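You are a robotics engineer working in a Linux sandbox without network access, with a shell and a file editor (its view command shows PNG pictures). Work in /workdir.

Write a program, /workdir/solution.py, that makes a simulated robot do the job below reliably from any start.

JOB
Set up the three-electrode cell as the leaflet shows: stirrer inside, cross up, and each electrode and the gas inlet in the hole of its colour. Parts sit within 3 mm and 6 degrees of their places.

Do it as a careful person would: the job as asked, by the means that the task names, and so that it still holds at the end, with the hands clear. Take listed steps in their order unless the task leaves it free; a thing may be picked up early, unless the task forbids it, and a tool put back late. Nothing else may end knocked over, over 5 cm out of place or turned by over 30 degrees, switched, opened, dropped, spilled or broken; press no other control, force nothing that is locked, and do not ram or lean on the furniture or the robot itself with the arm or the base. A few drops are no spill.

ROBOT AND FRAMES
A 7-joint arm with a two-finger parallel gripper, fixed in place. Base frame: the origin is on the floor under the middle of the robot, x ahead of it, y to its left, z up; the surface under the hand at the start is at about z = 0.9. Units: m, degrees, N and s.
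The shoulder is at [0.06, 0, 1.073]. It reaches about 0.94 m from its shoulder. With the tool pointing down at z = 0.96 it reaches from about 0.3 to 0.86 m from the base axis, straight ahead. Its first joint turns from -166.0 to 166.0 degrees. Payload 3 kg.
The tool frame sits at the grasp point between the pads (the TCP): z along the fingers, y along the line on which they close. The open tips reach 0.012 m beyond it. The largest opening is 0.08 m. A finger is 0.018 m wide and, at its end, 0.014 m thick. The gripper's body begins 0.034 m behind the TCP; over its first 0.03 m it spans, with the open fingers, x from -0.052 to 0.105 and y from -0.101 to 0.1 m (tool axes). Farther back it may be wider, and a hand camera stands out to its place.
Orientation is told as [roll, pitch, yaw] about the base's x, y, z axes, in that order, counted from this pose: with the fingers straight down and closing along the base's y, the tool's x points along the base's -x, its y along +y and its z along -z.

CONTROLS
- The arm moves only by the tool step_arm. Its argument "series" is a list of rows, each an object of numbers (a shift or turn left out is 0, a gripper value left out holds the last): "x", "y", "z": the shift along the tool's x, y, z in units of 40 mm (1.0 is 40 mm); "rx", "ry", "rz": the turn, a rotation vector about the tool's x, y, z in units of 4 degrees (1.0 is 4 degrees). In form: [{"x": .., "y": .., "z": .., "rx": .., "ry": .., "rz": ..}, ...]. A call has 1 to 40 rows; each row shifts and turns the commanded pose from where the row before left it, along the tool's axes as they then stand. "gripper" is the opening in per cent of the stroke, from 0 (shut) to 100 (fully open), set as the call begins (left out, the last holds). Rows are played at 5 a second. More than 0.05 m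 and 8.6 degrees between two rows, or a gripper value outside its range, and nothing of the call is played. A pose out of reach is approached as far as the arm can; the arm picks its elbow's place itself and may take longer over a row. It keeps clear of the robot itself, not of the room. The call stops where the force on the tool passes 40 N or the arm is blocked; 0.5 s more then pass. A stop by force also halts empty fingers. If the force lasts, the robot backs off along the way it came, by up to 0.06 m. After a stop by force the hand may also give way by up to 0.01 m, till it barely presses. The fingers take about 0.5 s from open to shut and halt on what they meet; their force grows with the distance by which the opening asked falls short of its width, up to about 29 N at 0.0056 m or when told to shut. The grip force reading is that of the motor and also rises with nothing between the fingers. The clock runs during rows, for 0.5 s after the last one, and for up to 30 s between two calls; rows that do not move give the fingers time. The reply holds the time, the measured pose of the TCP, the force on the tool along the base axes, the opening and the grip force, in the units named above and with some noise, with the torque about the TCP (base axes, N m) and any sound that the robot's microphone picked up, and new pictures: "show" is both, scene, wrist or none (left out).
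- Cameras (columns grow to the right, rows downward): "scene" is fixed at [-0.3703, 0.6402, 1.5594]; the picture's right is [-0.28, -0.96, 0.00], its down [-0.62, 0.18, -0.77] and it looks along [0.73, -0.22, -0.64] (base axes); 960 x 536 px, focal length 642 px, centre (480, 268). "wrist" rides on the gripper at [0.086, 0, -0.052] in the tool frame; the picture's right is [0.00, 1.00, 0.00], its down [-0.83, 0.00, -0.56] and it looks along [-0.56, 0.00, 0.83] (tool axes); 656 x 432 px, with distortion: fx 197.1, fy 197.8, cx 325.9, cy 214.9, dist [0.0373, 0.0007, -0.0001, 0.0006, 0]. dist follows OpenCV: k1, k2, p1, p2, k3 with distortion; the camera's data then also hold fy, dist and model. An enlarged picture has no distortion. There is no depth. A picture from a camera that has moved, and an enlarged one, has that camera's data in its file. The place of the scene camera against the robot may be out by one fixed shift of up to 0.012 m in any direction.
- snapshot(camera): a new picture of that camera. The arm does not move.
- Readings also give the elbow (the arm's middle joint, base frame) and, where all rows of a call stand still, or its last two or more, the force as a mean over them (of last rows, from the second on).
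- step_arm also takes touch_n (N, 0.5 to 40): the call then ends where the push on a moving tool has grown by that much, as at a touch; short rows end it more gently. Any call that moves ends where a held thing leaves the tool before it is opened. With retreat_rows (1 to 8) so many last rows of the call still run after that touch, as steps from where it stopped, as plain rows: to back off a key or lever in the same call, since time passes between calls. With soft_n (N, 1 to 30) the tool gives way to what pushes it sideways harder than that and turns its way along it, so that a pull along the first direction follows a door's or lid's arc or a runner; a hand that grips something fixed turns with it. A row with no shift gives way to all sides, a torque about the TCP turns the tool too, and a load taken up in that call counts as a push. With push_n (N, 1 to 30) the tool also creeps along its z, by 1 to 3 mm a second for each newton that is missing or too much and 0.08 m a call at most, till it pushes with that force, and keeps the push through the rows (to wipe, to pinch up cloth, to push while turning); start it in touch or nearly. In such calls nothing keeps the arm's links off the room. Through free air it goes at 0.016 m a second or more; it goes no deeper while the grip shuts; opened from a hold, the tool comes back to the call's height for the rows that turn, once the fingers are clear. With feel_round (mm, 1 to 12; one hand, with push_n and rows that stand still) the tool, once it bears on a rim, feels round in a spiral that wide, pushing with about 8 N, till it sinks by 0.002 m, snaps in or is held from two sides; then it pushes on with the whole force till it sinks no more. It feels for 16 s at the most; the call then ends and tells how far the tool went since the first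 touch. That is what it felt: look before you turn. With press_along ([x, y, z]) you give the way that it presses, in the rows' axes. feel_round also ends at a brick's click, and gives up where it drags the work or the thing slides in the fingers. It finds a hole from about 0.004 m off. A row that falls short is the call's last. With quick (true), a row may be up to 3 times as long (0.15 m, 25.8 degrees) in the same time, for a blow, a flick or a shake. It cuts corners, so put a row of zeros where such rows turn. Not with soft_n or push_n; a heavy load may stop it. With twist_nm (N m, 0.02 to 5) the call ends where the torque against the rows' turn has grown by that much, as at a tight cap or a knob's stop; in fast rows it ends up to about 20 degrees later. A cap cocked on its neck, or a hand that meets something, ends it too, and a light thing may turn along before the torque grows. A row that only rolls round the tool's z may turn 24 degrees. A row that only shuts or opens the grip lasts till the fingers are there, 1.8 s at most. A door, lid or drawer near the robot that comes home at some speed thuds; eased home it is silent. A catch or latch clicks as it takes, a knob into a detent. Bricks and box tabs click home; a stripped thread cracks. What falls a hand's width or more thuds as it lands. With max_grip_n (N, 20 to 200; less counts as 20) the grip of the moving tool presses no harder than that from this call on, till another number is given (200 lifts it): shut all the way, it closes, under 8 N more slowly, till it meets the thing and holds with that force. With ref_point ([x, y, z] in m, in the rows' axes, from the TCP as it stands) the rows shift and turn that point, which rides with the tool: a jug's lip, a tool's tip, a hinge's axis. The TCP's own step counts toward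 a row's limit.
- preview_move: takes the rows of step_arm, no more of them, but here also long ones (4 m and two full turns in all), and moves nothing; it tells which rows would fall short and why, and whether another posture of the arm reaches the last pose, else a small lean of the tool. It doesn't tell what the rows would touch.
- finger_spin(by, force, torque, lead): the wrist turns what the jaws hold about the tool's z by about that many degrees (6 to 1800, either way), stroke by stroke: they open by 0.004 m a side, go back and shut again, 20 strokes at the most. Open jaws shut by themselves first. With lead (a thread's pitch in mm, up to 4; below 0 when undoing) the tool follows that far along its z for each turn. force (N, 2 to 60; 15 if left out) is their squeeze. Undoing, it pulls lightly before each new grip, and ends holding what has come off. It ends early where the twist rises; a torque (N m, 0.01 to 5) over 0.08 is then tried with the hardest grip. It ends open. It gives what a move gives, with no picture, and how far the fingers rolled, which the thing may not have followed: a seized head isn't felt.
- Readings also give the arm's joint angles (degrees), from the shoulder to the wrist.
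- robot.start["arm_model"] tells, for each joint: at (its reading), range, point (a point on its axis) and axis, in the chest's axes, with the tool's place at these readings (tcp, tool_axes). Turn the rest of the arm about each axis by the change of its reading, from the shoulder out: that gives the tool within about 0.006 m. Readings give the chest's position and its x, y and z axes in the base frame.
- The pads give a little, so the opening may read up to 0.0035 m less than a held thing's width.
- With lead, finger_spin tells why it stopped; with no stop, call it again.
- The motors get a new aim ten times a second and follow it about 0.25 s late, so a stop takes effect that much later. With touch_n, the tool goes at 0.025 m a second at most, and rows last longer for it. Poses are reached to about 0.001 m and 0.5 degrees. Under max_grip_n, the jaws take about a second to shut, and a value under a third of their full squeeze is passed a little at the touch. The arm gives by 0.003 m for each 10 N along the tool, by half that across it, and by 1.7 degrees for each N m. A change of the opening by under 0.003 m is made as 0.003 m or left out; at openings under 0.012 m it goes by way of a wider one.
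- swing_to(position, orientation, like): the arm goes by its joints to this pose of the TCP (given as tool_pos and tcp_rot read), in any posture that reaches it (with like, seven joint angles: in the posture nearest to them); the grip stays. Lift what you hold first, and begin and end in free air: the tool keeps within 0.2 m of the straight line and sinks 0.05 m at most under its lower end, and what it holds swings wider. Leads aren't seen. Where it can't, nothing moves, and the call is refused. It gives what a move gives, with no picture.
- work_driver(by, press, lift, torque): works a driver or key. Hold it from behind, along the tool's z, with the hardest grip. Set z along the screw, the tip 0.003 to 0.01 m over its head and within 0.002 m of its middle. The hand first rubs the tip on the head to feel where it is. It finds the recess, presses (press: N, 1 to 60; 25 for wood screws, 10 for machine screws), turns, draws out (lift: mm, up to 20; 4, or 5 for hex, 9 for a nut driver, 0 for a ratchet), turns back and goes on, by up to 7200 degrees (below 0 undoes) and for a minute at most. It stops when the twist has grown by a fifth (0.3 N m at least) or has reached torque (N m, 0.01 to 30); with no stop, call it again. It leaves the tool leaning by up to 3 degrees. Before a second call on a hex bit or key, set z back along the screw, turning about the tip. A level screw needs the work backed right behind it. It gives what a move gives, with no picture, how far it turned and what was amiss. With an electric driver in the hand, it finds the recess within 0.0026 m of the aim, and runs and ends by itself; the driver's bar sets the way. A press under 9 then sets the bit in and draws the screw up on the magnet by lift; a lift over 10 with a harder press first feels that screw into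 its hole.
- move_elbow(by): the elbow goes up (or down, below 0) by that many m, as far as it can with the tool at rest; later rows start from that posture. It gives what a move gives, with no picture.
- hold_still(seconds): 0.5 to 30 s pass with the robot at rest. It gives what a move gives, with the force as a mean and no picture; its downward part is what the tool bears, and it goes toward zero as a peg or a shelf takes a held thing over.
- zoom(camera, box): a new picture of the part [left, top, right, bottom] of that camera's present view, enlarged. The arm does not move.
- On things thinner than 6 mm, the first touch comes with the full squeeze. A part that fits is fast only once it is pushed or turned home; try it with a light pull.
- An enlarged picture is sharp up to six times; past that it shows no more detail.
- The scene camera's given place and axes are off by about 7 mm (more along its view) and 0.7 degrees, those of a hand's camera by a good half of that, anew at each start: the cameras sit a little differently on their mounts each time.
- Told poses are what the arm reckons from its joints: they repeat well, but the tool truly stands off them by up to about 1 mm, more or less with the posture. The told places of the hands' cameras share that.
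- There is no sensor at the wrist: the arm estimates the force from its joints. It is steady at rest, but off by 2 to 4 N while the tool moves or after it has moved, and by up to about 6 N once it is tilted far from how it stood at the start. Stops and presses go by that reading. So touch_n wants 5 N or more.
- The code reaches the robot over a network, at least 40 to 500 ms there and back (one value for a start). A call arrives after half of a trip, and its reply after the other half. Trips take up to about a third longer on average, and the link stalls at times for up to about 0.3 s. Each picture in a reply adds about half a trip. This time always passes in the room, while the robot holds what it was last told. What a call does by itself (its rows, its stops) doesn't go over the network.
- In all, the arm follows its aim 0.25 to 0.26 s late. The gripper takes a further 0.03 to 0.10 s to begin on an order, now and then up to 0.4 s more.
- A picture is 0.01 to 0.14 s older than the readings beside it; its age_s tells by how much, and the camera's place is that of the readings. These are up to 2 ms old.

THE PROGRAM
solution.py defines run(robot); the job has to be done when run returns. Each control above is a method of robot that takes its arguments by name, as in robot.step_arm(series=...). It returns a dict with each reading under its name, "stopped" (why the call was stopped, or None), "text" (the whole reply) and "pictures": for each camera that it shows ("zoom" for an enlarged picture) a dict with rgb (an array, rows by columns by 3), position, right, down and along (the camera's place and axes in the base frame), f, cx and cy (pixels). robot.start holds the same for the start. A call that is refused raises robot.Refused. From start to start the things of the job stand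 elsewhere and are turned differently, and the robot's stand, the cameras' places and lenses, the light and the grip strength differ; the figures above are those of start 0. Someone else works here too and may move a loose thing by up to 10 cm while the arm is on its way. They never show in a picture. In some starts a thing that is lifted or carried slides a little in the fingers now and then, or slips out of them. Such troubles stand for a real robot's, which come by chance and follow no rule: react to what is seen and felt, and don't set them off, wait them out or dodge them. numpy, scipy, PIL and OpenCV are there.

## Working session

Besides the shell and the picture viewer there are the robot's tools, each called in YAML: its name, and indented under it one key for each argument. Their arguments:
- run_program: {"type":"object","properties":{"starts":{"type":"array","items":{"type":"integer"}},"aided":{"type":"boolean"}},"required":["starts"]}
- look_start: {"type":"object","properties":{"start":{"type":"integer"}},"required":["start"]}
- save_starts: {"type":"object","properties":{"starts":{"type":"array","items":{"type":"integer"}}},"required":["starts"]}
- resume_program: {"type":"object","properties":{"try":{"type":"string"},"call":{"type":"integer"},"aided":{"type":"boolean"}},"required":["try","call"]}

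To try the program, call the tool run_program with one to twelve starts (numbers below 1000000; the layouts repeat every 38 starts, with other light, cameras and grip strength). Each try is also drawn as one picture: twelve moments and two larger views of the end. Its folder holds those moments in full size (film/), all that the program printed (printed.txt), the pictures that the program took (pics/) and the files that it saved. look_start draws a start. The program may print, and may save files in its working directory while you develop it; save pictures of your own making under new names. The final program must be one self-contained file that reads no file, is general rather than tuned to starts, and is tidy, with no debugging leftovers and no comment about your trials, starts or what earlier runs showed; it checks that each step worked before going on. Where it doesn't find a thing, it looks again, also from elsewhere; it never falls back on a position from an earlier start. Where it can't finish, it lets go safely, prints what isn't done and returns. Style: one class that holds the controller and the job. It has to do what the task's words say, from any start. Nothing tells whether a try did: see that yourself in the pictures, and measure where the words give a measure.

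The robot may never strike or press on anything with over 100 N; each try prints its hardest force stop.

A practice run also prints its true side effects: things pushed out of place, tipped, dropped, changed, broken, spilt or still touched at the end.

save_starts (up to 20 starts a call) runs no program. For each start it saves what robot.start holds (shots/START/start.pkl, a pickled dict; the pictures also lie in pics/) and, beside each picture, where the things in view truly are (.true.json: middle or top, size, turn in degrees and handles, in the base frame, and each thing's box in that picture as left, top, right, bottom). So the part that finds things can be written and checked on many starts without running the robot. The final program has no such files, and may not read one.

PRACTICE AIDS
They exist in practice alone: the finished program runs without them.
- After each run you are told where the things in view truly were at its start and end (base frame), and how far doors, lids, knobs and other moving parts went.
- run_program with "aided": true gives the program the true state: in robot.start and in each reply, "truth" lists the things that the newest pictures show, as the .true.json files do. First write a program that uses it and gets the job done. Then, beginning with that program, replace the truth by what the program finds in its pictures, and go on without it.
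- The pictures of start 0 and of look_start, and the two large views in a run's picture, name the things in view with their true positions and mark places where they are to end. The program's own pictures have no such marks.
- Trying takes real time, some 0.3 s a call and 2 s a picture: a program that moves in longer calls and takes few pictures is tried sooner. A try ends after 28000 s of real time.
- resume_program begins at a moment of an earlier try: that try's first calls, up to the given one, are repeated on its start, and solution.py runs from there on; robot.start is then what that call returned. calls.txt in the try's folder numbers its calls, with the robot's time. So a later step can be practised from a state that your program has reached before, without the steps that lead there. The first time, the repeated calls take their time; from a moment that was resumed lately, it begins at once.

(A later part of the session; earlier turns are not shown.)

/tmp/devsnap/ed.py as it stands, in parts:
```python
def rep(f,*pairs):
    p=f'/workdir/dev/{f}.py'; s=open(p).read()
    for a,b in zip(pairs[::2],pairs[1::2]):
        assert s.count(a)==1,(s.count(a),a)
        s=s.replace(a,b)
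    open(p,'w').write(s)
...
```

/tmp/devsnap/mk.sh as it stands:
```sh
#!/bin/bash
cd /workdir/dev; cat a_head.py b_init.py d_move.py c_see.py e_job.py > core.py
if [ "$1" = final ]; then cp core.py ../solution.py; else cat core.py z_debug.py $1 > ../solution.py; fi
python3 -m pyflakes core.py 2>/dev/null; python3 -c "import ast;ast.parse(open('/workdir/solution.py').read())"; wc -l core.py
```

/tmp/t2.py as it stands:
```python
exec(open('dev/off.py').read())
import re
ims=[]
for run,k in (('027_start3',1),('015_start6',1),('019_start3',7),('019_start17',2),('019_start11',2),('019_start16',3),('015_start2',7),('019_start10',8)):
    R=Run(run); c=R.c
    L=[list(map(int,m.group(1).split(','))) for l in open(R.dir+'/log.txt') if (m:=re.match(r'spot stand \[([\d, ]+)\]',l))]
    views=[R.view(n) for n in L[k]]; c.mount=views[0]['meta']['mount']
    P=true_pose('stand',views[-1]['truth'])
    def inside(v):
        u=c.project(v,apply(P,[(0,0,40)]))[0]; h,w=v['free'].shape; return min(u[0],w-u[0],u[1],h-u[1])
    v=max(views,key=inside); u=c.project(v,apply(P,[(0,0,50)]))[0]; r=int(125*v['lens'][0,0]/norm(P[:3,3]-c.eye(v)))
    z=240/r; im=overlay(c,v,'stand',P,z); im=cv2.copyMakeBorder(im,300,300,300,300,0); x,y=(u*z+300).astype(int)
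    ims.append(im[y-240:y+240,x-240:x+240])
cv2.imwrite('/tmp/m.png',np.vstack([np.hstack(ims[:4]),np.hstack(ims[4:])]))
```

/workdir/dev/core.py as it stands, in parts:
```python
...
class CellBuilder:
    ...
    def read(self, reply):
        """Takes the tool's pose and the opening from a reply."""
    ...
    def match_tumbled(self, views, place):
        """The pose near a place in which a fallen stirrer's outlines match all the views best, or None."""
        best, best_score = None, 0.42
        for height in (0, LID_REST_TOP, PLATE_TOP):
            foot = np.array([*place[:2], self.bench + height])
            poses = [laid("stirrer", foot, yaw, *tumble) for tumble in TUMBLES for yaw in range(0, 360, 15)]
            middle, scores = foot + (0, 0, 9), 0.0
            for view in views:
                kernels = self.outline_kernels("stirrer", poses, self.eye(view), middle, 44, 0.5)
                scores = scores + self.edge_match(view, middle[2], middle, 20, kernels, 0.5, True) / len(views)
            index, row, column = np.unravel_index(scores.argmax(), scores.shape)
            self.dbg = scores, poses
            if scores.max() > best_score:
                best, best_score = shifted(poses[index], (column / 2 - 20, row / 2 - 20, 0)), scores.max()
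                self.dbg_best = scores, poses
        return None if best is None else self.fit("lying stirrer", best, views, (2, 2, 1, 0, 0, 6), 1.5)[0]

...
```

```bash
cd /workdir/dev; sed -n 1,345p e_job.py
```

```text
    # ------------------------------------------------------------------ looking

    def aimed(self, eye, yaw, pitch):
        """The tool's pose that puts the camera at eye."""
        tool = frame(eye, yaw) @ frame(turn=(0, pitch, 0)) @ FINGERS_DOWN
        return tool @ frame(-self.mount[:3, 3])

    def go_to_see(self, point, distance, slant=30.0, apart=0.0):
        """Takes the camera to where it sees a point from about this distance and slant; returns whether it can.

        The new place is at least so far apart from the present one.
        """
        azimuth, present = bearing(point - SHOULDER), (self.tool @ self.mount)[:3, 3]
        for further, flatter in ((0, 0), (40, 0), (40, 12), (100, 12), (130, 25), (200, 25)):
            for roll in (0, 45, -45, 90, -85, 135, 180):
                yaw, angle = azimuth + roll, np.radians(slant + flatter)
                ray = heading(yaw) * np.sin(angle) - (0, 0, np.cos(angle))
                eye = point - ray * (distance + further)
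                tool = self.aimed(eye, yaw, min(0.0, 36 - slant - flatter))
                if (norm(eye - present) >= apart and self.in_reach(tool) and self.room(tool, self.gap) > 15
                        and self.distances(line(eye, point - 45 * ray, 30), ("glass",)).min() > 5):
                    self.travel(tool)
                    return True
        return False

    def overlook(self, azimuth, radius, pitch):
        """Takes the camera high over the bench."""
        eye = (SHOULDER + radius * heading(azimuth)) * (1, 1, 0) + (0, 0, self.bench + 430)
        self.travel(self.aimed(eye, azimuth, pitch))

    def find_stand(self):
        """Finds the leaflet and the stand, starting where the scene camera looks; returns the view of them."""
        scene = self.robot.start["pictures"]["scene"]
        eye, ray = 1000 * np.array(scene["position"]), np.array(scene["along"])
        azimuth = bearing(eye + ray * (self.bench - eye[2]) / ray[2] - SHOULDER)
        self.poses.pop("stand", None)
        for aside, radius in itertools.islice(self.lookouts, len(LOOKOUTS)):
            self.overlook(azimuth + aside, radius, -10)
            view, middle = self.picture(), SHOULDER + 650 * heading(azimuth + aside)
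            if self.find_leaflet(view, middle):
                stand = self.spot("stand", [view], LEVELS["stand"], middle, 400)
                if stand is not None:
                    self.poses["stand"] = stand
                    return view
        raise RuntimeError("the stand and the leaflet were not found")

    def vantages(self, point):
        """Poses of the tool that show a point from all round, each moved as little as reach and room ask."""
        azimuth = bearing(point - SHOULDER)
        changes = itertools.product((0, 30, 60, 90, 130, -30, -60), (0, 30, 60), (0, 12, 24, 36, -12, -24))
        changes = sorted(changes, key=lambda change: np.abs(change).sum())
        for roll, pitch, aside, height in ((-60, 15, 0, 180), (0, 0, 90, 170), (0, 0, -90, 170),
                                           (0, -20, 0, 140), (90, 0, 0, 140), (180, 12, 0, 150)):
            for back, up, lean in changes:
                pivot = frame(point - back * heading(azimuth), azimuth) @ frame(turn=(0, -lean, 0))
                tool = pivot @ frame(yaw=roll) @ frame(turn=(0, pitch, 0)) @ frame((0, aside, height + up))
                tool = tool @ FINGERS_DOWN
                ray = apply(inv(tool @ self.mount), point)
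                if ray[2] > 0.8 * norm(ray) and self.in_reach(tool) and self.room(tool, self.gap) > 15:
                    yield tool
                    break

    def calibrate(self):
        """Works out how the camera really sits on the hand, from views of the stand all round."""
        stand, views = self.poses["stand"], []
        for tool in self.vantages(apply(stand, (0, 0, PLATE_TOP))):
            self.travel(tool)
            views.append(self.picture_of(stand, 85, 0, 40))
        if len(views) < 4:
            raise RuntimeError("there is no room to look at the stand")
        fits, ring, plate = [], np.eye(4), frame((0, SOLIDS["stand"][0][3], 0))
        for _ in range(2):
            for quarter, pivot in [(0, ring), *itertools.product((90, 180, 270), (ring, plate))]:
                pose, _, mount = self.fit("stand", stand @ pivot @ frame(yaw=quarter) @ inv(pivot), views,
                                          (8, 8, 0.5, 0, 0, 3), 12, mount_spread=(4, 4, 5, 0.4, 0.4, 0.4))
                fits.append(([self.share(view, "stand", pose, mount, 1.0) for view in views], pose, mount))
            shares, stand, mount = max(fits, key=lambda fit: sum(fit[0]))
        if min(shares) < 0.5 or np.mean(shares) < 0.78:
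            raise RuntimeError("the views of the stand do not agree")
        self.poses["stand"], self.mount, self.bench, self.calibrated = stand, mount, stand[2, 3], True

    def survey(self, needed):
        """Brings all poses up to date; looks from more places till the stand and a part are found."""
        azimuth = bearing(self.poses["stand"][:3, 3] - SHOULDER)
        missing = [name for name in ("stand", *STEPS) if name not in self.done and name != self.held]
        self.overview = []
        for aside, radius, pitch in ((0, 480, 3), (24, 500, 3), (-24, 500, 3), (8, 400, 15)):
            self.overlook(azimuth + aside, radius, pitch)
            views = [self.picture(corner, np.add(corner, 0.4))
                     for corner in itertools.product((0.14, 0.46), (0, 0.28))]
            middle = SHOULDER + 640 * heading(azimuth + aside)
            self.overview += views
            for name in list(missing):
                pose = self.follow(name, views, 12) if name in self.poses else None
                if pose is None:
                    levels = LEVELS[name] if name in self.handled else LEVELS[name][:1]
                    pose = self.spot(name, views, levels, middle, 440)
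                if pose is None and name == "stirrer" and name in self.handled:
                    pose = self.spot_round_patch(views, middle, 440)
                if pose is not None:
                    self.update(name, pose)
                    missing.remove(name)
            self.place_holder()
            self.find_rest(views, middle)
            self.feet += [pose[:2, 3] for name, pose in self.poses.items() if name not in self.handled]
            if "stand" not in missing and needed not in missing:
                return
        self.phantoms = []
        raise RuntimeError(f"the {TITLES['stand' if 'stand' in missing else needed]} was not found")

    def update(self, name, pose):
        """Takes a new pose for a thing; what sits on the stand goes along with it."""
        if name == "stand":
            for part in self.done:
                self.poses[part] = pose @ inv(self.poses[name]) @ self.poses[part]
        self.poses[name] = pose

    def place_holder(self):
        """The holder stands under the row of electrodes that are still in it."""
        slots = {"blue": -60, "green": -20, "yellow": 20, "red": 60}
        known = [(slot, self.poses[name][:3, 3]) for name, slot in slots.items() if name in self.poses
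                 and name not in self.handled]
        if len(known) > 1 or known and "holder" in self.poses:
            (first, start), (_, end) = known[0], known[-1]
            yaw = bearing(end - start if len(known) > 1 else self.poses["holder"][:3, 0])
            self.poses["holder"] = frame((*start[:2], self.bench), yaw) @ frame((-first, 0, 0))

    def close_view(self, name, pose, margin):
        wide, _, radius, _, _, high = SOLIDS[name][0]
        return self.picture_of(pose, 1.3 * wide + radius + margin, -18 * (name == self.held), high)

    def recheck(self, name, spread, margin=6.0):
        """Measures anew a thing that is in view from here."""
        view = self.close_view(name, self.poses[name], margin)
        fits = [self.fit(name, self.poses[name], [view], spread, reach) for reach in (3, 8)]
        pose, share, _ = max(fits, key=lambda fit: fit[1])
        if share < 0.27:
            raise RuntimeError(f"the {TITLES[name]} is not where it was")
        self.update(name, pose)

    # ------------------------------------------------------------------ choosing grips

    def place_of(self, name):
        """Where a part belongs."""
        if name in HOLES:
            return self.poses["lid"] @ frame((*HOLES[name], LID_TOP))
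        height = {"glass": 0, "stirrer": GLASS_FLOOR, "lid": LID_SEAT - PLATE_TOP}[name]
        return self.poses["stand"] @ frame((0, 0, PLATE_TOP + height))

    def placings(self, name, in_hand, places):
        """Those of the places that the hand can bring a part to, as (merit, place), the best first.

        A grip that is still to be made has to leave more room than one that has been made.
        """
        options, known = [], self.poses.pop(name, None)
        near = ("lid", "holder") if name in HOLES else ("glass",) * (name == "stirrer")
        for place in places:
            tool = place @ inv(in_hand)
            if self.in_reach(tool) and self.in_reach(shifted(tool, (0, 0, GRIPS[name][4] + 22))):
                room = self.room(tool, GRIPS[name][3], near)
                if room > (0.5 if in_hand is self.in_hand else 2.0):
                    options.append((min(room, 15) - abs(self.roll(tool) - 20) / 400, place))
        if known is not None:
            self.poses[name] = known
        return sorted(options, key=lambda option: -option[0])

    def seatings(self, name, in_hand):
        """The placings that bring a part to where it belongs; the stirrer is let go above its place."""
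        if 180 - lean_of(in_hand) > SLANTS[name][1]:
            return []
        place = shifted(self.place_of(name), (0, 0, STIRRER_FALL * (name == "stirrer")))
        yaws = range(0, 360, {"stirrer": 90, "lid": 360}.get(name, 5))
        return self.placings(name, in_hand, [place @ frame(yaw=yaw) for yaw in yaws])

    def floor_under(self, name, pose):
        if name == "stirrer":
            return middle_of(name, pose)[2] - half_height(name, pose)
        return max(apply(pose, self.thing_points(name))[:, 2].min(), self.bench)

    def grips(self, name, pose, slant):
        """The grips at a slant to the part's axis that there is room for, as (merit, grip, opening).

        A grip is the tool's pose in the part's frame.
        """
        tips, width, opening, _, entry = GRIPS[name]
        lying, leaning, tumbled = is_lying(pose), is_leaning(name, pose), is_tumbled(name, pose)
        yaws = (0, 180) if lying else range(0, 360, 10)
        if name == "stirrer":
            tips, opening, yaws = (1.5, 40, yaws) if slant else (tips, opening, range(45, 360, 90))
        if name == "lid":
            yaws = [yaw for yaw in range(0, 360, 5) if 44 < yaw % 180 < 136]
        if leaning:
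            yaws = [yaw for yaw in range(0, 360, 5) if abs(pose[2, :3] @ heading(yaw + 90)) < 0.06]
        floor = self.floor_under(name, pose) if lying or tumbled else self.bench + LID_REST_TOP * leaning
        height = 4.5 if tumbled else tips + 9 * abs(heading(slant)).sum()
        asides = (0, 3, -3) if name in HOLES else (0,)
        for pitch, yaw, aside in itertools.product({slant, -slant}, yaws, asides):
            pads = frame((0, 0, height), yaw) @ frame(turn=(0, pitch, 0))
            tool = pose @ pads @ frame((aside, 0, 3)) @ FINGERS_DOWN
            lowest = apply(tool, [(-9, 0, 12), (9, 0, 12)])[:, 2].min()
            tool = shifted(tool, (0, 0, max(floor + 1.5 - lowest, 0)))
            way = [tool @ frame((0, 0, -back)) for back in (0, 25, HOVER)]
            lifted = shifted(tool, (0, 0, entry + 25 if name in HOLES and not lying else 15))
            if tool[2, 2] < -0.5 and all(self.in_reach(stop) for stop in (*way, lifted)):
                near = (name, "holder") if name in HOLES and not lying else (name,)
                room = min(self.room(stop, opening, near) for stop in way)
                sweep = np.concatenate([self.hand_points(opening), self.hand_points(width)])
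                if room > 2.5 and self.off_rest(apply(tool, sweep)) > 2:
                    yield min(room, 20) - abs(self.roll(tool) - 10) / 60 - abs(aside) / 3, inv(pose) @ tool, opening

    def choose_grip(self, name, pose):
        """The best grip and its opening, and whether the part can go to its place in it; or None."""
        fallback, slants = None, [slant for slant in (0, 10, 20, 30, 38, 45, 52) if slant <= SLANTS[name][0]]
        if is_tumbled(name, pose):
            slants = round(lean_of(pose)) + np.arange(-45, 30, 5)
        elif is_lying(pose):
            slants = (45, 40, 50, 35, 55, 70, 90, 110)
        for slant in slants:
            options, seatings = [], {}
            for merit, grip, opening in self.grips(name, pose, slant):
                kind = round(grip[2, 0], 1), round(inv(grip)[0, 3]), round(bearing(grip[:3, 1])) * (name == "lid")
                if kind not in seatings:
                    seatings[kind] = self.seatings(name, inv(grip))[:1]
                options.append((bool(seatings[kind]), merit + sum(m for m, _ in seatings[kind]), grip, opening))
            if options:
                direct, _, grip, opening = max(options, key=lambda option: option[:2])
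                if direct or name == "stirrer":
                    return grip, opening, direct
                fallback = fallback or (grip, opening, False)
        return fallback

    def choose_touch(self, name, pose, spot, place, gap):
        """How best to set one finger tip down at a spot and take a part along to a place, as a grip; or None."""
        in_glass = name == "stirrer" and self.is_home(name)
        near = (name, "glass", "stand") if in_glass else (name,)
        ends = [shifted(pose, share * (place - pose)[:3, 3]) for share in (0, 0.25, 0.5, 0.75)] + [place]
        nears = [() if is_lying(pose) else near] + [near] * 6
        best, best_room = None, 0.6
        for slant in (0,) if in_glass else (0, 15, 30, 45, 50, 55):
            for pitch, yaw, side, lead in itertools.product({slant, -slant}, range(0, 360, 4), (1, -1), (-4, 0, 4)):
                tip = np.array([-9 * np.sign(pitch), side * (gap / 2 + 7 + lead), 12])
                grip = inv(pose) @ frame(spot, yaw) @ frame(turn=(0, pitch, 0)) @ FINGERS_DOWN @ frame(-tip)
                way = [end @ grip for end in ends] + [end @ grip @ frame((0, 0, -HOVER)) for end in (pose, place)]
                rooms = (self.room(tool, gap, skip) if self.in_reach(tool) else 0 for tool, skip in zip(way, nears))
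                rooms = list(itertools.takewhile(lambda room: room > 1, rooms))
                if len(rooms) == len(way):
                    if in_glass:
                        finger = apply(inv(place) @ pose @ grip, (self.finger + (0, gap / 2, 0)) * (1, side, 1))
                        rooms.append(26.4 - norm(finger[:, :2], axis=1).max())
                    if min(*rooms, 15) - abs(lead) / 10 > best_room:
                        best, best_room = grip, min(*rooms, 15) - abs(lead) / 10
            if best_room > 4:
                break
        return best

    def strokes(self, name, pose):
        """Ways to move a part with a finger tip, as (spot, shift): from its top, or from beside one that rolls."""
        middle, (_, _, radius, _, _, high) = middle_of(name, pose), SOLIDS[name][0]
        if not is_lying(pose):
            return [(middle + (0, 0, high / 2 - 1.5), length * heading(angle))
                    for length in (45, 80) for angle in range(0, 360, 30) if name in ("stirrer", "lid")]
        floor = self.floor_under(name, pose) + 3.5
        low, top = min(solid[4] for solid in SOLIDS[name]), max(solid[5] for solid in SOLIDS[name])
        spots = apply(pose, [(0, 0, top + 14), (0, 0, low - 14),
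                             (0, radius + 16, high / 2), (0, -radius - 16, high / 2)])
        return [(np.array([*spot[:2], floor]), length * heading(bearing(middle - spot) + turn))
                for spot in spots for turn in (0, -35, 35) for length in (55, 95)]

    def choose_stroke(self, name, pose):
        """For a part that can't be gripped where it is: a touch, its opening and a freer place; or None."""
        points, options = apply(pose, self.thing_points(name)), []
        for spot, shift in self.strokes(name, pose):
            way = [points + share * shift for share in (0, 0.3, 0.6, 1)]
            first, *later = (min(self.distances(moved, (name,)).min(), self.off_rest(moved)) for moved in way)
            outward = norm((pose[:3, 3] + shift - SHOULDER)[:2])
            if min(later) > min(first, 3) and self.distances(spot[None] + (0, 0, 8), (name,))[0] > 6:
                merit = min(later[-1], 100) - max(outward - 780, 520 - outward, 0)
                options.append((merit, spot, shifted(pose, shift)))
        for _, spot, place in sorted(options, key=lambda option: -option[0])[:10]:
            touch = self.choose_touch(name, pose, spot, place, 80)
            if touch is not None:
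                return touch, 80, place
        return None

    def choose_hold(self, name):
        """How to take hold of a part: a grip and its opening, and the place to draw it to if it is only a touch."""
        grip = self.choose_grip(name, self.poses[name])
        return (*grip[:2], None) if grip else self.choose_stroke(name, self.poses[name])

    def free_spots(self):
        """Bare spots of the bench among the things on it, with room and within easy reach; the best first."""
        spots = np.array([(*(SHOULDER + radius * heading(azimuth))[:2], self.bench)
                          for radius in range(440, 761, 40) for azimuth in range(-160, 160, 4)])
        inside = self.within_work(spots)
        seen, dark = np.zeros((2, len(spots)), bool)
        cells = tuple(np.int32((spots[:, 1::-1] + 1000) / 4).T)
        for view in self.overview:
            rgb, shown = self.top_view(view, self.bench, (0, 0), 1000, 4.0)
            seen |= shown[cells]
            dark |= cv2.dilate(np.uint8(shown & (rgb.mean(2) < 0.68)), np.ones((21, 21), np.uint8))[cells] > 0
        merit = (np.minimum(self.distances(spots + (0, 0, 20)), 130) + np.minimum(inside, 0) / 3
                 - norm(spots - self.tool[:3, 3], axis=1) / 15 + 100 * (seen & ~dark))
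        return [spots[k] for k in np.argsort(-merit) if inside[k] > -120][:16]

    def resting_places(self):
        """Places to set the held part down, from which it is a grip nearer to its own; the best first.

        The stirrer falls back onto its foot from a lean of up to 50 degrees.
        """
        name, spots = self.held, self.free_spots()
        attitudes = [np.eye(4)] * (name not in HOLES)
        if name in HOLES or lean_of(self.picked_from) > 45:
            closing = bearing(inv(self.in_hand)[:3, 1])
            leans = (25, 40, 50, 90, 120) if name == "stirrer" else (90,)
            attitudes += [frame(turn=(0, lean, 0)) @ frame(yaw=side - closing) for lean in leans for side in (90, -90)]
        for attitude, spot in itertools.product(attitudes, spots):
            attitude = shifted(attitude, (0, 0, -apply(attitude, self.thing_points(name))[:, 2].min()))
            turns = [frame(spot, yaw) @ attitude for yaw in range(0, 360, 30)]
            for _, place in self.placings(name, self.in_hand, turns)[:4]:
                choice = self.choose_grip(name, frame(spot) if 1 < lean_of(place) < 60 else place)
                if choice and (choice[2] or is_lying(place) and lean_of(choice[0]) + lean_of(place) > 214):
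                    yield place

    # ------------------------------------------------------------------ the steps

    def hover_over(self, name, aside):
        """Goes to where the fingers point at a part, or aside of there; returns the choice of hold.

        A part that seems to offer no hold is only looked at from a new side, as its pose may be off.
        """
        choice = self.choose_hold(name)
        if choice is None:
            if not self.go_to_see(middle_of(name, self.poses[name]), 170, apart=60):
                self.forget(name)
                raise RuntimeError(f"there is no room to look at the {TITLES[name]}")
            return None
        hover = self.poses[name] @ choice[0] @ frame((0, 0, -HOVER))
        inward = -heading(bearing(hover[:3, 3] - SHOULDER))
        stops = [shifted(hover @ frame((0, side, -back)), inward * pull)
                 for pull in (0, 50) for back in (20, 60) for side in (75, -75)] * aside
        self.travel(max(filter(self.in_reach, stops), key=lambda tool: min(self.room(tool, 80), 25), default=hover))
        return choice

    def measure(self, name):
        """Measures a part from two places and ends above it; returns the choice of hold."""
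```

```bash
cd /workdir/dev; sed -n 345,690p e_job.py; cat t2.py x10.py
```

```text
        """Measures a part from two places and ends above it; returns the choice of hold."""
        views, sightings = [], []
        for aside, margin in ((True, 25), (False, 8)):
            choice = self.hover_over(name, aside)
            if aside:
                self.set_gap(80)
            views.append(self.close_view(name, self.poses[name], margin))
            sightings.append(self.follow(name, views[-1:], margin + 10))
            if sightings[-1] is None:
                self.poses[name], choice = self.measure_tumbled(name), None
                break
            self.poses[name] = sightings[-1]
        else:
            self.poses[name] = self.triangulate(name, sightings, views)
        if choice is None or self.poses[name][:3, 2] @ sightings[0][:3, 2] < 0.99:
            choice = self.hover_over(name, False)
        if choice is None:
            raise RuntimeError(f"there is no room to grip the {TITLES[name]}")
        return choice

    def measure_tumbled(self, name):
        """The pose of a part that does not show as it should, if it is the stirrer and has tumbled there."""
        old, views = self.poses[name], []
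        for slant in (30, 15, 40) if name == "stirrer" and name in self.handled else ():
            if self.go_to_see(middle_of(name, old), 160, slant, apart=70):
                views.append(self.close_view(name, old, 25))
        pose = self.match_tumbled(views, old[:3, 3]) if len(views) > 1 else None
        if pose is None:
            self.forget(name)
            raise RuntimeError(f"the {TITLES[name]} is not where it was")
        return pose

    def forget(self, name):
        """Drops a sighting that came to nothing, so that the next search passes over that place."""
        self.phantoms = self.phantoms[-2:] + [(name, middle_of(name, self.poses.pop(name)))]

    def triangulate(self, name, sightings, views):
        """The pose of a part that agrees with its sightings in two views."""
        points = [middle_of(name, sighting) for sighting in sightings]
        rays = [(point - self.eye(view)) / norm(point - self.eye(view)) for point, view in zip(points, views)]
        lengths = np.linalg.lstsq(np.c_[rays[0], -rays[1]], points[1] - points[0], rcond=None)[0]
        pose = shifted(sightings[1], rays[1] * np.clip(lengths[1], -15, 15))
        axis = np.cross(*(np.cross(ray, sighting[:3, 2]) for ray, sighting in zip(rays, sightings)))
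        if name in HOLES and is_lying(pose) and norm(axis) > 0.12:
            rise = np.degrees(np.arcsin(axis[2] / norm(axis))) * np.sign(axis @ pose[:3, 2])
            yaw = bearing(axis * (axis @ pose[:3, 2]))
            pose = frame(middle_of(name, pose), yaw) @ frame(turn=(0, 90 - rise, 0)) @ frame((0, 0, -12))
        if name == "stirrer":
            pose = pose @ frame(yaw=90 * round(turn_of(inv(pose) @ sightings[0])[2] / 90))
            pose = self.fit(name, pose, views, (3, 3, 3, 8, 8, 5), 2)[0]
            pose = pose if is_leaning(name, pose) else tipped(name, pose, 0, 0)
        tilt = {"lid": 8, "glass": 0.5, "stirrer": 0.5}.get(name, 4 if is_lying(pose) else 1.5)
        turn = 5 * (name in ("lid", "stirrer") or is_lying(pose))
        shape = shape_of(name, pose)
        pose = self.fit(shape, pose, views, (3, 3, 3, tilt, tilt, turn), 2)[0]
        if min(self.share(view, shape, pose, self.mount, 0.6) for view in views) < 0.65 * LEAST_SHARE[name]:
            raise RuntimeError(f"two views of the {TITLES[name]} do not agree")
        return pose

    def draw(self, pose, touch, place):
        """Takes a part from its pose to a place with the tip of one finger."""
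        goal = pose @ touch
        self.feel(goal, [-48 * goal[:3, 2], (0, 0, 5), (0, 0, -2)], (4, 4, 1))
        if (self.tool - goal)[2, 3] < 2:
            self.glide([place @ inv(pose) @ self.tool], 1.5, touch_n=15.0)
        self.glide([shifted(self.tool, (0, 0, 5)), self.tool @ frame((0, 0, -60))], 8)

    def pinch(self, width, opening):
        """Centres the stirrer and holds it softly, so that it will fall straight.

        Its cross is so low that the fingers may close over it, or on the disc below it. The
        opening then tells which way to shift them.
        """
        for tries_left in range(4, -1, -1):
            for gap in (width - 1.4, width + 5, width - 1.4):
                self.set_gap(gap)
            if abs(self.gap - width) < 0.9 or not tries_left:
                return
            rise = np.sign(self.gap - width)
            self.set_gap(opening)
            self.feel(self.tool, [(0, 0, rise)], [4])

    def pick(self, name, grip, opening):
        """Grips a part and lifts it: the stirrer only just over the lid's rest, as a fall may turn it over."""
        self.set_gap(opening)
        pose = self.poses[name]
        goal = pose @ grip
        self.glide([goal @ frame((0, 0, 15 - HOVER))], 10)
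        self.feel(goal, np.outer((-30, -10, 0), goal[:3, 2]), (5, 5, 4))
        if norm((goal - self.tool)[:3, 3]) > 2.5:
            raise RuntimeError(f"the fingers met something before they were round the {TITLES[name]}")
        width = 21.4 if name == "stirrer" and lean_of(grip) < 175 else GRIPS[name][1]
        if name == "stirrer":
            self.pinch(width, opening)
            pose = shifted(pose, (0, 0, (self.tool - goal)[2, 3]))
        else:
            self.set_gap(0)
        if abs(self.gap - width) > (0.9 if name == "stirrer" else 2.0):
            raise RuntimeError(f"the fingers did not close on the {TITLES[name]} as they should")
        self.held, self.held_width, self.picked_from = name, self.gap, self.poses.pop(name)
        self.in_hand = inv(self.tool) @ pose
        self.in_hand[1, 3], self.sight_error = 0.0, np.eye(4)
        self.sight_error = self.see_in_hand() @ inv(self.in_hand)
        self.sight_error[1, 3] = 0.0
        if name in HOLES and not is_lying(pose):
            self.slots.setdefault(name, frame(pose[:3, 3]))
            self.glide([shifted(self.tool, (0, 0, GRIPS[name][4] + 25))], 8)
        else:
            self.withdraw(13 if name == "stirrer" else 30)

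    def see_in_hand(self):
        """The held part's pose in the tool's frame as the camera sees it; it may have sunk and swung."""
        name, pose = self.held, self.tool @ self.sight_error @ self.in_hand
        if name == "stirrer":
            return self.in_hand
        pads = apply(inv(pose) @ self.tool, (0, 0, 3))
        pivot = frame(apply(pose, (0, 0, pads[2])), bearing(self.tool[:3, 1]) - 90)
        shape, spread = name, (2, 0.3, 3, 0.4, 3, 3 * (name == "lid"))
        if name in HOLES:
            shape, spread = "held " + name, (0, 0.4, 3, 0, 5, 0)
        view = self.close_view(name, pose, 10)
        best, best_share = None, 0.25
        for swung, sunk in itertools.product((0, -15, 15), (0, 4, 8, 12, 16)):
            if best_share < 1:
                guess = pivot @ frame(turn=(0, swung, 0)) @ frame((0, 0, -sunk)) @ inv(pivot) @ pose
                seen, share, _ = self.fit(shape, guess, [view], spread, 3, pivot)
                if share > best_share:
                    best, best_share = seen, share + 0.1
        if best is None:
            raise RuntimeError(f"the {TITLES[name]} is not to be seen in the fingers")
        return inv(self.tool) @ best

    def measure_in_hand(self):
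        """Takes account of how the part has moved in the fingers; returns whether it has moved much."""
        seen = inv(self.sight_error) @ self.see_in_hand()
        slid = middle_of(self.held, seen) - middle_of(self.held, self.in_hand)
        swung = norm(turn_of(seen @ inv(self.in_hand))) > (1.5 if self.held == "lid" else 3.0)
        self.in_hand = seen if swung else shifted(self.in_hand, slid if norm(slid[::2]) > 1 else (0, slid[1], 0))
        return swung or norm(slid) > 4

    def lower(self, place, entry, beyond):
        """Lowers the held part to a place and a little beyond, slowly at its entry; returns whether it touched."""
        goal = place @ inv(self.in_hand)
        self.glide([shifted(goal, (0, 0, entry + 16))], 10)
        lead = apply(self.in_hand, LEADS.get(self.held, (0, 0, 0)))
        return (self.feel(goal, np.outer((entry + 8, entry + 2, entry - 8), (0, 0, 1)), (4, 4, 1.5), lead)
                or self.has_tipped() or self.feel(goal, [(0, 0, -beyond)], [3], lead))

    def has_tipped(self):
        """Whether a held lid has swung in the fingers, as it does when its tab catches on the rod."""
        return self.held == "lid" and lean_of(self.tool @ inv(self.sight_error) @ self.see_in_hand()) > 3

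    def miss(self, place):
        return (self.tool @ self.in_hand - place)[:3, 3]

    def bears_on_rim(self, place):
        """Whether the held glass or lid stands level on the rim of its seat."""
        miss = self.miss(place)
        return self.held in ("glass", "lid") and 2 < miss[2] < 16 and norm(miss[:2]) < 4 and not self.has_tipped()

    def insert(self, place):
        """Lowers the held part into its seat, feeling round if it bears on a rim; returns whether it is in."""
        name, entry = self.held, GRIPS[self.held][4]
        self.lower(place, entry, 0 if name == "stirrer" else 2.5)
        for _ in range(2):
            if not self.bears_on_rim(place):
                break
            self.play([{"z": 0.0}] * 3, push_n=9.0, feel_round=2.5, press_along=(-self.tool[2, :3]).tolist())
            self.feel(shifted(self.tool, (0, 0, -self.miss(place)[2])), [(0, 0, -2.5)], [3])
        if self.miss(place)[2] > 2.5 or norm(self.miss(place)[:2]) > 4:
            self.glide([shifted(self.tool, (0, 0, entry + 22 - self.miss(place)[2]))], 8)
            return False
        return True

    def is_in_glass(self):
        """Whether both finger tips are inside the seated glass; they have to leave it shut, clear of its wall."""
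        tips = apply(self.tool, [(0, self.gap / 2, 12), (0, -self.gap / 2, 12)])
        return "glass" in self.done and self.distances(tips, set(self.poses) - {"glass"}).max() == 0

    def let_go(self):
        """Opens the fingers and draws them back from the part."""
        name, self.held = self.held, None
        self.poses[name] = self.tool @ self.in_hand
        self.set_gap(self.gap + GRIPS[name][3] - GRIPS[name][1])
        if self.is_in_glass():
            self.set_gap(0)
        self.glide([self.tool @ frame((0, 0, -60))], 12)

    def bring(self, find_seatings, base=None):
        """Takes the held part into a seat on a base and lets it go there; returns the seat, or None.

        An electrode's tip that misses its hole is tried to either side across the pads, where its
        place is least sure.
        """
        name = self.held
        nudges = [0, 0, 1.5, -1.5, 3, -3] if name in HOLES else [0] * 4
        for _ in range(9):
            seatings = find_seatings()
            if not seatings or not nudges:
                break
            place = seatings[0][1]
            self.travel(shifted(place, (0, 0, HOVERS.get(name, 68))) @ inv(self.in_hand))
            if base and (self.tool @ self.mount)[2, 2] < -0.55:
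                on_base = inv(self.poses[base]) @ place
                self.recheck(base, (1.5, 1.5, 0.3, 0.2, 0.2, 1) if base == "lid" else (1.5, 1.5, 0, 0, 0, 1))
                place = self.poses[base] @ on_base
            across = heading(bearing(self.tool[:3, 1]) + 90)
            if not self.measure_in_hand() and self.insert(shifted(place, nudges.pop(0) * across)):
                self.let_go()
                return place
        return None

    def put_down(self):
        """Sets the held part down where it can be gripped anew."""
        name = self.held
        if name in self.slots:
            turns = [self.slots[name] @ frame(yaw=yaw) for yaw in range(0, 360, 10)]
            if self.bring(lambda: self.placings(name, self.in_hand, turns)) is not None:
                return
        for place in itertools.islice(self.resting_places(), 3):
            self.travel(shifted(place, (0, 0, 30)) @ inv(self.in_hand))
            if not self.measure_in_hand() and self.lower(place, 4, 7):
                return self.let_go()
        self.set_down_anyhow()

    def look_at_place(self, name):
        """The pose of a part that is at or near its place, as seen from close by."""
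        self.poses[name] = place = self.place_of(name)
        top = apply(place, (0, 0, SOLIDS[name][0][5]))
        if not self.go_to_see(top, 170, {"glass": 12, "stirrer": 6}.get(name, 30)):
            raise RuntimeError(f"there is no room to look at the {TITLES[name]}")
        view = self.close_view(name, place, 18)
        if name == "stirrer":
            pose = self.follow(name, [view], 17)
        else:
            shape = "seated glass" if name == "glass" else name
            pose, share, _ = self.fit(shape, place, [view], (2, 2, 0, 0, 0, 2 * (name == "lid")), 3)
            pose = pose if share > 0.55 and norm((pose - place)[:3, 3]) < 3 else None
        if pose is None:
            del self.poses[name]
            raise RuntimeError(f"the {TITLES[name]} does not sit in its place")
        return pose

    def confirm(self, name):
        """Makes sure that a part sits in its place."""
        pose, place = self.look_at_place(name), self.place_of(name)
        if name == "lid":
            self.poses[name] = pose
        for tries_left in (3, 2, 1, 0) if name == "stirrer" else ():
            pose = pose @ frame(yaw=90 * round(turn_of(inv(pose) @ place)[2] / 90))
            slack = 1.0 if tries_left else 1.5
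            if norm((pose - place)[:2, 3]) < 2 * slack and abs(turn_of(inv(pose) @ place)[2]) < 4 * slack:
                break
            if not tries_left:
                raise RuntimeError("the stirrer is not in the middle of the glass")
            touch = self.choose_touch(name, pose, apply(pose, (0, 0, 13)), place, 56)
            if touch is None:
                raise RuntimeError("there is no room to centre the stirrer")
            self.set_gap(56)
            self.travel(pose @ touch @ frame((0, 0, -60)))
            self.draw(pose, touch, place)
            pose = self.look_at_place(name)
        self.done.append(name)

    def is_home(self, name):
        """Whether a part has been found in its seat, as after a fall."""
        off = (self.poses[name] - self.place_of(name))[:3, 3]
        return name in self.handled and norm(off[:2]) < (20 if name == "stirrer" else 5) and abs(off[2]) < 3

    def install(self, name):
        """Brings a part to its place, or to where it can be gripped better."""
        self.survey(name)
        if not self.held and not self.is_home(name):
            grip, opening, place = self.measure(name)
            self.handled.add(name)
            if place is not None:
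                return self.draw(self.poses[name], grip, place)
            self.pick(name, grip, opening)
        base = "lid" if name in HOLES else "stand"
        if self.held and self.bring(lambda: self.seatings(name, self.in_hand), base) is None:
            return self.put_down()
        self.confirm(name)

    def back_off(self):
        """Takes the hand up and away from whatever it is close to."""
        if self.tool[2, 3] < self.bench + 200:
            if not self.held:
                self.set_gap(0 if self.is_in_glass() else min(max(self.gap + 8, 24), 80))
            self.glide([self.tool @ frame((0, 0, -HOVER))], 12)

    def persist(self, step, finished, tries=TRIES):
        """Repeats a step, whatever goes wrong in it, till it is finished or the tries are used up."""
        for _ in range(tries):
            if finished():
                break
            try:
                self.back_off()
                step()
            except (RuntimeError, LookupError, ValueError, self.robot.Refused) as trouble:
                print(f"Trouble: {trouble}.")

    def get_bearings(self):
        """Finds the stand and the leaflet, and calibrates the camera."""
        self.glide([shifted(self.tool, (0, 0, max(1255 - self.tool[2, 3], 0)))], 40)
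        view = self.find_stand()
        self.calibrate()
        self.find_leaflet(view, self.poses["leaflet"][:3, 3])

    def set_down_anyhow(self):
        """Lowers the held part as it hangs onto a bare spot and lets it go."""
        name, spot = self.held, self.free_spots()[0]
        pose = self.tool @ self.in_hand
        foot = np.array([*pose[:2, 3], apply(pose, self.thing_points(name))[:, 2].min()])
        self.travel(shifted(self.tool, spot - foot + (0, 0, 30)))
        self.feel(self.tool, [(0, 0, -45)], [3])
        self.let_go()

    def do_steps(self, names):
        """Installs each part whose base is in place, and ends each step with an empty hand."""
        for name in names:
            if STEPS[name] in ("stand", *self.done):
                self.persist(lambda: self.install(name), lambda: name in self.done)
                self.persist(self.put_down, lambda: not self.held, 1)
                self.persist(self.set_down_anyhow, lambda: not self.held, 2)

    def run(self):
        """Does the whole job, looks at the electrodes once more and takes the hand clear."""
        self.persist(self.get_bearings, lambda: self.calibrated, 5)
        if self.calibrated:
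            self.do_steps(STEPS)
            for name in [name for name in HOLES if name in self.done]:
                self.done.remove(name)
                self.persist(lambda: self.confirm(name), lambda: name in self.done, 1)
                self.do_steps([name])
            azimuth = bearing(self.poses["stand"][:3, 3] - SHOULDER)
            self.persist(lambda: self.overlook(azimuth, 480, 3), lambda: self.tool[2, 3] > self.bench + 330, 3)
        left = [TITLES[name] for name in STEPS if name not in self.done]
        print(f"Not in place: {', '.join(left)}." if left else "The cell is set up.")


def run(robot):
    CellBuilder(robot).run()
exec(open('off.py').read())
for r in sys.argv[1:]:
    R=Run(r); ns=list(R.meta); c=R.c
    t=R.meta[ns[-1]]['truth']['stirrer disc']; P=1000*np.array(t['centre'])
    k=4 if t['tilt']>20 else 0
    D=lambda p:'None' if p is None else f'{lean_of(p):.0f}/{bearing(p[:3,2]):.0f}@{(middle_of("stirrer",p)-P).round()}'
    O=ns[-13-k:-1-k]; out=[]
    for i in range(0,12,4):
        V=[R.view(n) for n in O[i:i+4]]
        c.feet=[p[:2,3] for nm,p in R.view(ns[16])['meta']['poses'].items()]; R.view(O[i]); c.handled={'stirrer','glass'}; c.poses.pop('stirrer',None)
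        mid=SHOULDER+640*heading(bearing(c.eye(V[0])-SHOULDER)); t0=time.time()
        a=c.spot('stirrer',V,LEVELS['stirrer'],mid,440); t1=time.time(); b=c.spot_round_patch(V,mid,440)
        out.append(f'{D(a)} | {D(b)} {time.time()-t1:.1f}s')
    print(r[-4:],t['tilt'],t['yaw'],' ;; '.join(out))
    if k:
        V=[R.view(n) for n in ns[-5:-1]]
        for sel in ((0,1,2),(1,2,3),(0,1),(2,3)):
            t0=time.time(); p=c.match_tumbled([V[i] for i in sel],P+(4,-5,0)); 
            if p is not None:
                sc,ps=c.dbg_best; m=sc.max((1,2)); alt=max((m[i],i) for i in range(len(m)) if ps[i][:3,2]@p[:3,2]<0.7)
                print('    ',sel,D(p),f'{m.max():.2f} alt {alt[0]:.2f} {lean_of(ps[alt[1]]):.0f}/{bearing(ps[alt[1]][:3,2]):.0f} other level {c.dbg[0].max():.2f} {time.time()-t0:.1f}s')
            else: print('    ',sel,None)
# test hook: drops the stirrer once, tilted, so that it tumbles
_pick=Debug.pick
def _drop(s,name,grip,opening):
    _pick(s,name,grip,opening)
    if name=='stirrer' and not getattr(s,'once',0):
        s.once=1; rng=np.random.default_rng(int(abs(s.tool[0,3])*1000)%100000)
        stand=s.poses['stand'][:3,3]; start=s.tool[:3,3].copy()
        for _ in range(300):
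            p=start+(stand-start)*rng.uniform(0.1,0.8)+np.r_[rng.normal(0,25,2),0]; p[2]=s.bench+rng.uniform(75,125)
            t=frame(p,bearing(p-SHOULDER)+rng.uniform(-80,180))@frame(turn=(0,-rng.uniform(70,100)*rng.choice((1,-1)),0))@FINGERS_DOWN
            if s.in_reach(t) and s.room(t,30)>12 and norm((p-stand)[:2])>62:
                try: s.travel(t)
                except RuntimeError as e:
                    if not s.held: raise
                    continue
                break
        s.held=None; s.set_gap(40); s.set_gap(40)
        s.glide([shifted(s.tool,(0,0,90))],20)
        raise RuntimeError('test drop')
Debug.pick=_drop
```

```bash
cd /workdir/dev; cat ed.py; python3 - <<'E'
exec(open('ed.py').read())
rep('c_see','''            self.dbg = scores, poses
''','','''                self.dbg_best = scores, poses
''','','best, best_score = None, 0.42','best, best_score = None, 0.35')
E
grep -n "dbg" *.py | grep -v "^t[0-9]\|^core"; ./mk.sh x10.py; awk 'length>120{print FILENAME": "FNR}' core.py; cat z_debug.py; cat lg.sh
```

```text
def rep(f,*pairs):
    p=f'/workdir/dev/{f}.py'; s=open(p).read()
    for a,b in zip(pairs[::2],pairs[1::2]):
        assert s.count(a)==1,(s.count(a),a)
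        s=s.replace(a,b)
    open(p,'w').write(s)
def swap(f,start,end,new):
    p=f'/workdir/dev/{f}.py'; s=open(p).read(); a=s.index(start); b=s.index(end,a+1) if end else len(s)
    open(p,'w').write(s[:a]+new+s[b:])
1556 core.py


# ---- development only
import pickle, time, traceback, builtins
NAMES={'stand':'cell stand','glass':'glass cell','stirrer':'stirrer disc','lid':'cell lid','yellow':'gas inlet','blue':'reference electrode','red':'counter electrode','green':'working electrode','leaflet':'electrode cell leaflet','holder':'electrode holder'}
def true_pose(name,truth):
    t=truth[NAMES[name]]; c=np.array(t['centre'])*1000; z=t['foot_top_z'][0]*1000
    off={'stand':-7,'lid':-14.5,'leaflet':-96.5}.get(name,0)
    return frame((c[0],c[1],z+(46 if name in HOLES else 0)),t['yaw'])@frame((0,off,0))
def err(name,P,T,digits=1):
    if P is None: return 'None'
    name=name.split()[-1]
    if NAMES[name] not in T: return '?'
    Q=true_pose(name,T); per=90 if name=='stirrer' else 360
    e=(P[:3,3]-Q[:3,3]); a=(bearing(P[:3,0])-bearing(Q[:3,0])+per/2)%per-per/2
    return ' '.join(f'{x:.{digits}f}' for x in e)+(f' a{a:.1f}' if name in('stand','lid','stirrer','leaflet') else '')+(f' lean {lean_of(P):.1f}/{T[NAMES[name]]["tilt"]}' if name!='leaflet' else '')
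LOG=[]
def log(*a):
    LOG.append(' '.join(str(x) for x in a))
_seen=[]
def print(*a):
    log('PRINT',*a); t=' '.join(map(str,a))
    if not t.startswith('in hand') and t not in _seen[-2:]: builtins.print(t)
    _seen.append(t)
class Spy:
    def __init__(s,r): s.r=r; s.start=r.start; s.Refused=r.Refused; s.n=0; s.truth={t['name']:t for t in r.start.get('truth',[])}; s.t=0; s.cur=None; s.since={}; s.seen={}; s.last=r.start
    def __getattr__(s,k):
        f=getattr(s.r,k)
        def g(**kw):
            s.n+=1; r=f(**kw); s.last=r; s.t=r.get('t',s.t)
            for t in r.get('truth',[]):
                o=s.truth.get(t['name'])
                if o and t['name']!=NAMES.get(s.cur) and norm(np.subtract(o['centre'],t['centre']))>0.004 and s.seen.get(t['name'],99)>=s.since.get(t['name'],0): print('MOVED',t['name'],f't{s.seen.get(t["name"],0):.0f}-{s.t:.0f} cur',s.cur,(1000*np.subtract(t['centre'],o['centre'])).round(),t['yaw']-o['yaw'],t['tilt'])
                s.truth[t['name']]=t; s.seen[t['name']]=s.t
            if k=='step_arm':
                extra=[l for l in r['text'].split('\n') if l and not l.startswith(('t:','tool_pos','tcp_rot','force','ft_','grip_w','finger_f','joint','elbow','chest'))]
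                log(f'  #{s.n} t{r["t"]:.0f} rows {len(kw["series"])}',{a:b for a,b in kw.items() if a!='series'} or '',np.round(np.array(r['tool_pos'])*1000,1),r['tcp_rot'],'F',r['force'],'w',r['grip_width'],r['finger_force'],' | '.join(extra)[:260])
            return r
        return g
class Debug(CellBuilder):
    views=[]; depth=0; fits=[]
    def develop(s,shot):
        v=super().develop(shot); v['n']=s.robot.n
        s.views.append(dict(n=s.robot.n,shot={k:x for k,x in shot.items() if k!='rgb'},tool=s.tool.copy(),gap=s.gap,truth=dict(s.robot.truth),mount=s.mount.copy(),held=s.held,in_hand=s.in_hand,poses=dict(s.poses),white=s.white,bench=s.bench))
        return v
    def glide(s,corners,pace,**o):
        r=super().glide(corners,pace,**o); e=inv(s.tool)@corners[-1]; LOG[-1]+=f' err {e[:3,3].round(1)} {turn_of(e).round(1)}'; return r
    def fit(s,name,pose,views,*a,**k):
        r=super().fit(name,pose,views,*a,**k)
        if not s.depth and not (name=="stand" and len(views)>2 and r[1]<0.3):
            log('fit',name,[v['n'] for v in views],f'share {r[1]:.2f} moved',(r[0]-pose)[:3,3].round(1),'ERR',err(name,r[0],s.robot.truth))
            s.fits.append((name,[v['n'] for v in views],r[0],r[2],r[1]))
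        return r
    def best_fit(s,name,cands):
        s.depth+=1; r=super().best_fit(name,cands); s.depth-=1; ns=sorted({v['n'] for v,_ in cands})
        log('spot',name,ns,len(cands),'ERR',err(name,r,s.robot.truth))
        if r is not None and len(ns)==1: s.fits.append((name,ns,r,s.mount,0))
        return r
    def see_in_hand(s):
        s.depth+=1
        try: r=super().see_in_hand()
        finally: s.depth-=1
        b=s.sight_error@s.in_hand; nm='held '+s.held if s.held in HOLES else s.held
        if s.held=='stirrer': log('stirrer prior ERR',err(s.held,s.tool@s.in_hand,s.robot.truth)); return r
        s.fits.append((nm,[s.robot.n],s.tool@r,s.mount,0))
        log('see',s.held,s.robot.n,(middle_of(s.held,r)-middle_of(s.held,b)).round(1),turn_of(r@inv(b)).round(1),'prior ERR',err(s.held,s.tool@s.in_hand,s.robot.truth)); return r
    def hover_over(s,name,aside):
        r=super().hover_over(name,aside)
        if r is None: return r
        t=s.poses[name]@r[0]
        if not aside: log('grip',name,'r',round(norm(t[:2,3]-SHOULDER[:2])),'roll',round(s.roll(t)),'slant',round(180-lean_of(r[0])),r[1],r[2] is None,'room',round(s.room(t,r[1],(name,'holder')),1))
        return r
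    def put_down(s):
        print('relay',s.held); return super().put_down()
    def insert(s,place):
        r=super().insert(place)
        if not r: print('not in',s.held)
        return r
    def play(s,rows,**o):
        if 'feel_round' in o: print('feel',s.held)
        return super().play(rows,**o)
    def find_leaflet(s,*a):
        r=super().find_leaflet(*a); log('leaflet',r,err('leaflet',s.poses.get('leaflet'),s.robot.truth)); return r
    def calibrate(s):
        m=s.mount.copy(); super().calibrate(); d=inv(m)@s.mount; log('mount',d[:3,3].round(1),turn_of(d).round(2),'bench',round(s.bench,2))
    def measure_in_hand(s,*a,**k):
        b=s.in_hand.copy(); r=super().measure_in_hand(*a,**k); (print if norm((s.in_hand-b)[:3:2,3])>0 else lambda *a:0)('in hand',s.held,s.in_hand[:3,3].round(1),'change',(s.in_hand-b)[:3,3].round(1),turn_of(s.in_hand@inv(b)).round(1)); return r
    def draw(s,pose,press,place):
        print('draw',s.robot.cur,(place-pose)[:2,3].round(1),turn_of(inv(place)@pose)[2].round(),'slant',round(180-lean_of(pose@press))); return super().draw(pose,press,place)
    def install(s,name):
        log('=====',name); s.robot.since[NAMES.get(s.robot.cur)]=s.robot.t+.1; s.robot.cur=name; return super().install(name)
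def run(robot):
    spy=Spy(robot); c=Debug(spy); t=time.process_time()
    try: c.run()
    except Exception: print(traceback.format_exc()[-700:])
    if c.calibrated: c.picture()
    print('cpu',round(time.process_time()-t),'t',round(spy.t),'calls',spy.n)
    open('log.txt','w').write('\n'.join(LOG)+'\n'); pickle.dump((c.views,c.fits),open('views.pkl','wb'))
#!/bin/bash
# key lines of a run's log
grep -v '^  #' /workdir/runs/$1/log.txt | grep -E "${2:-.}" | cut -c1-${3:-150}
```

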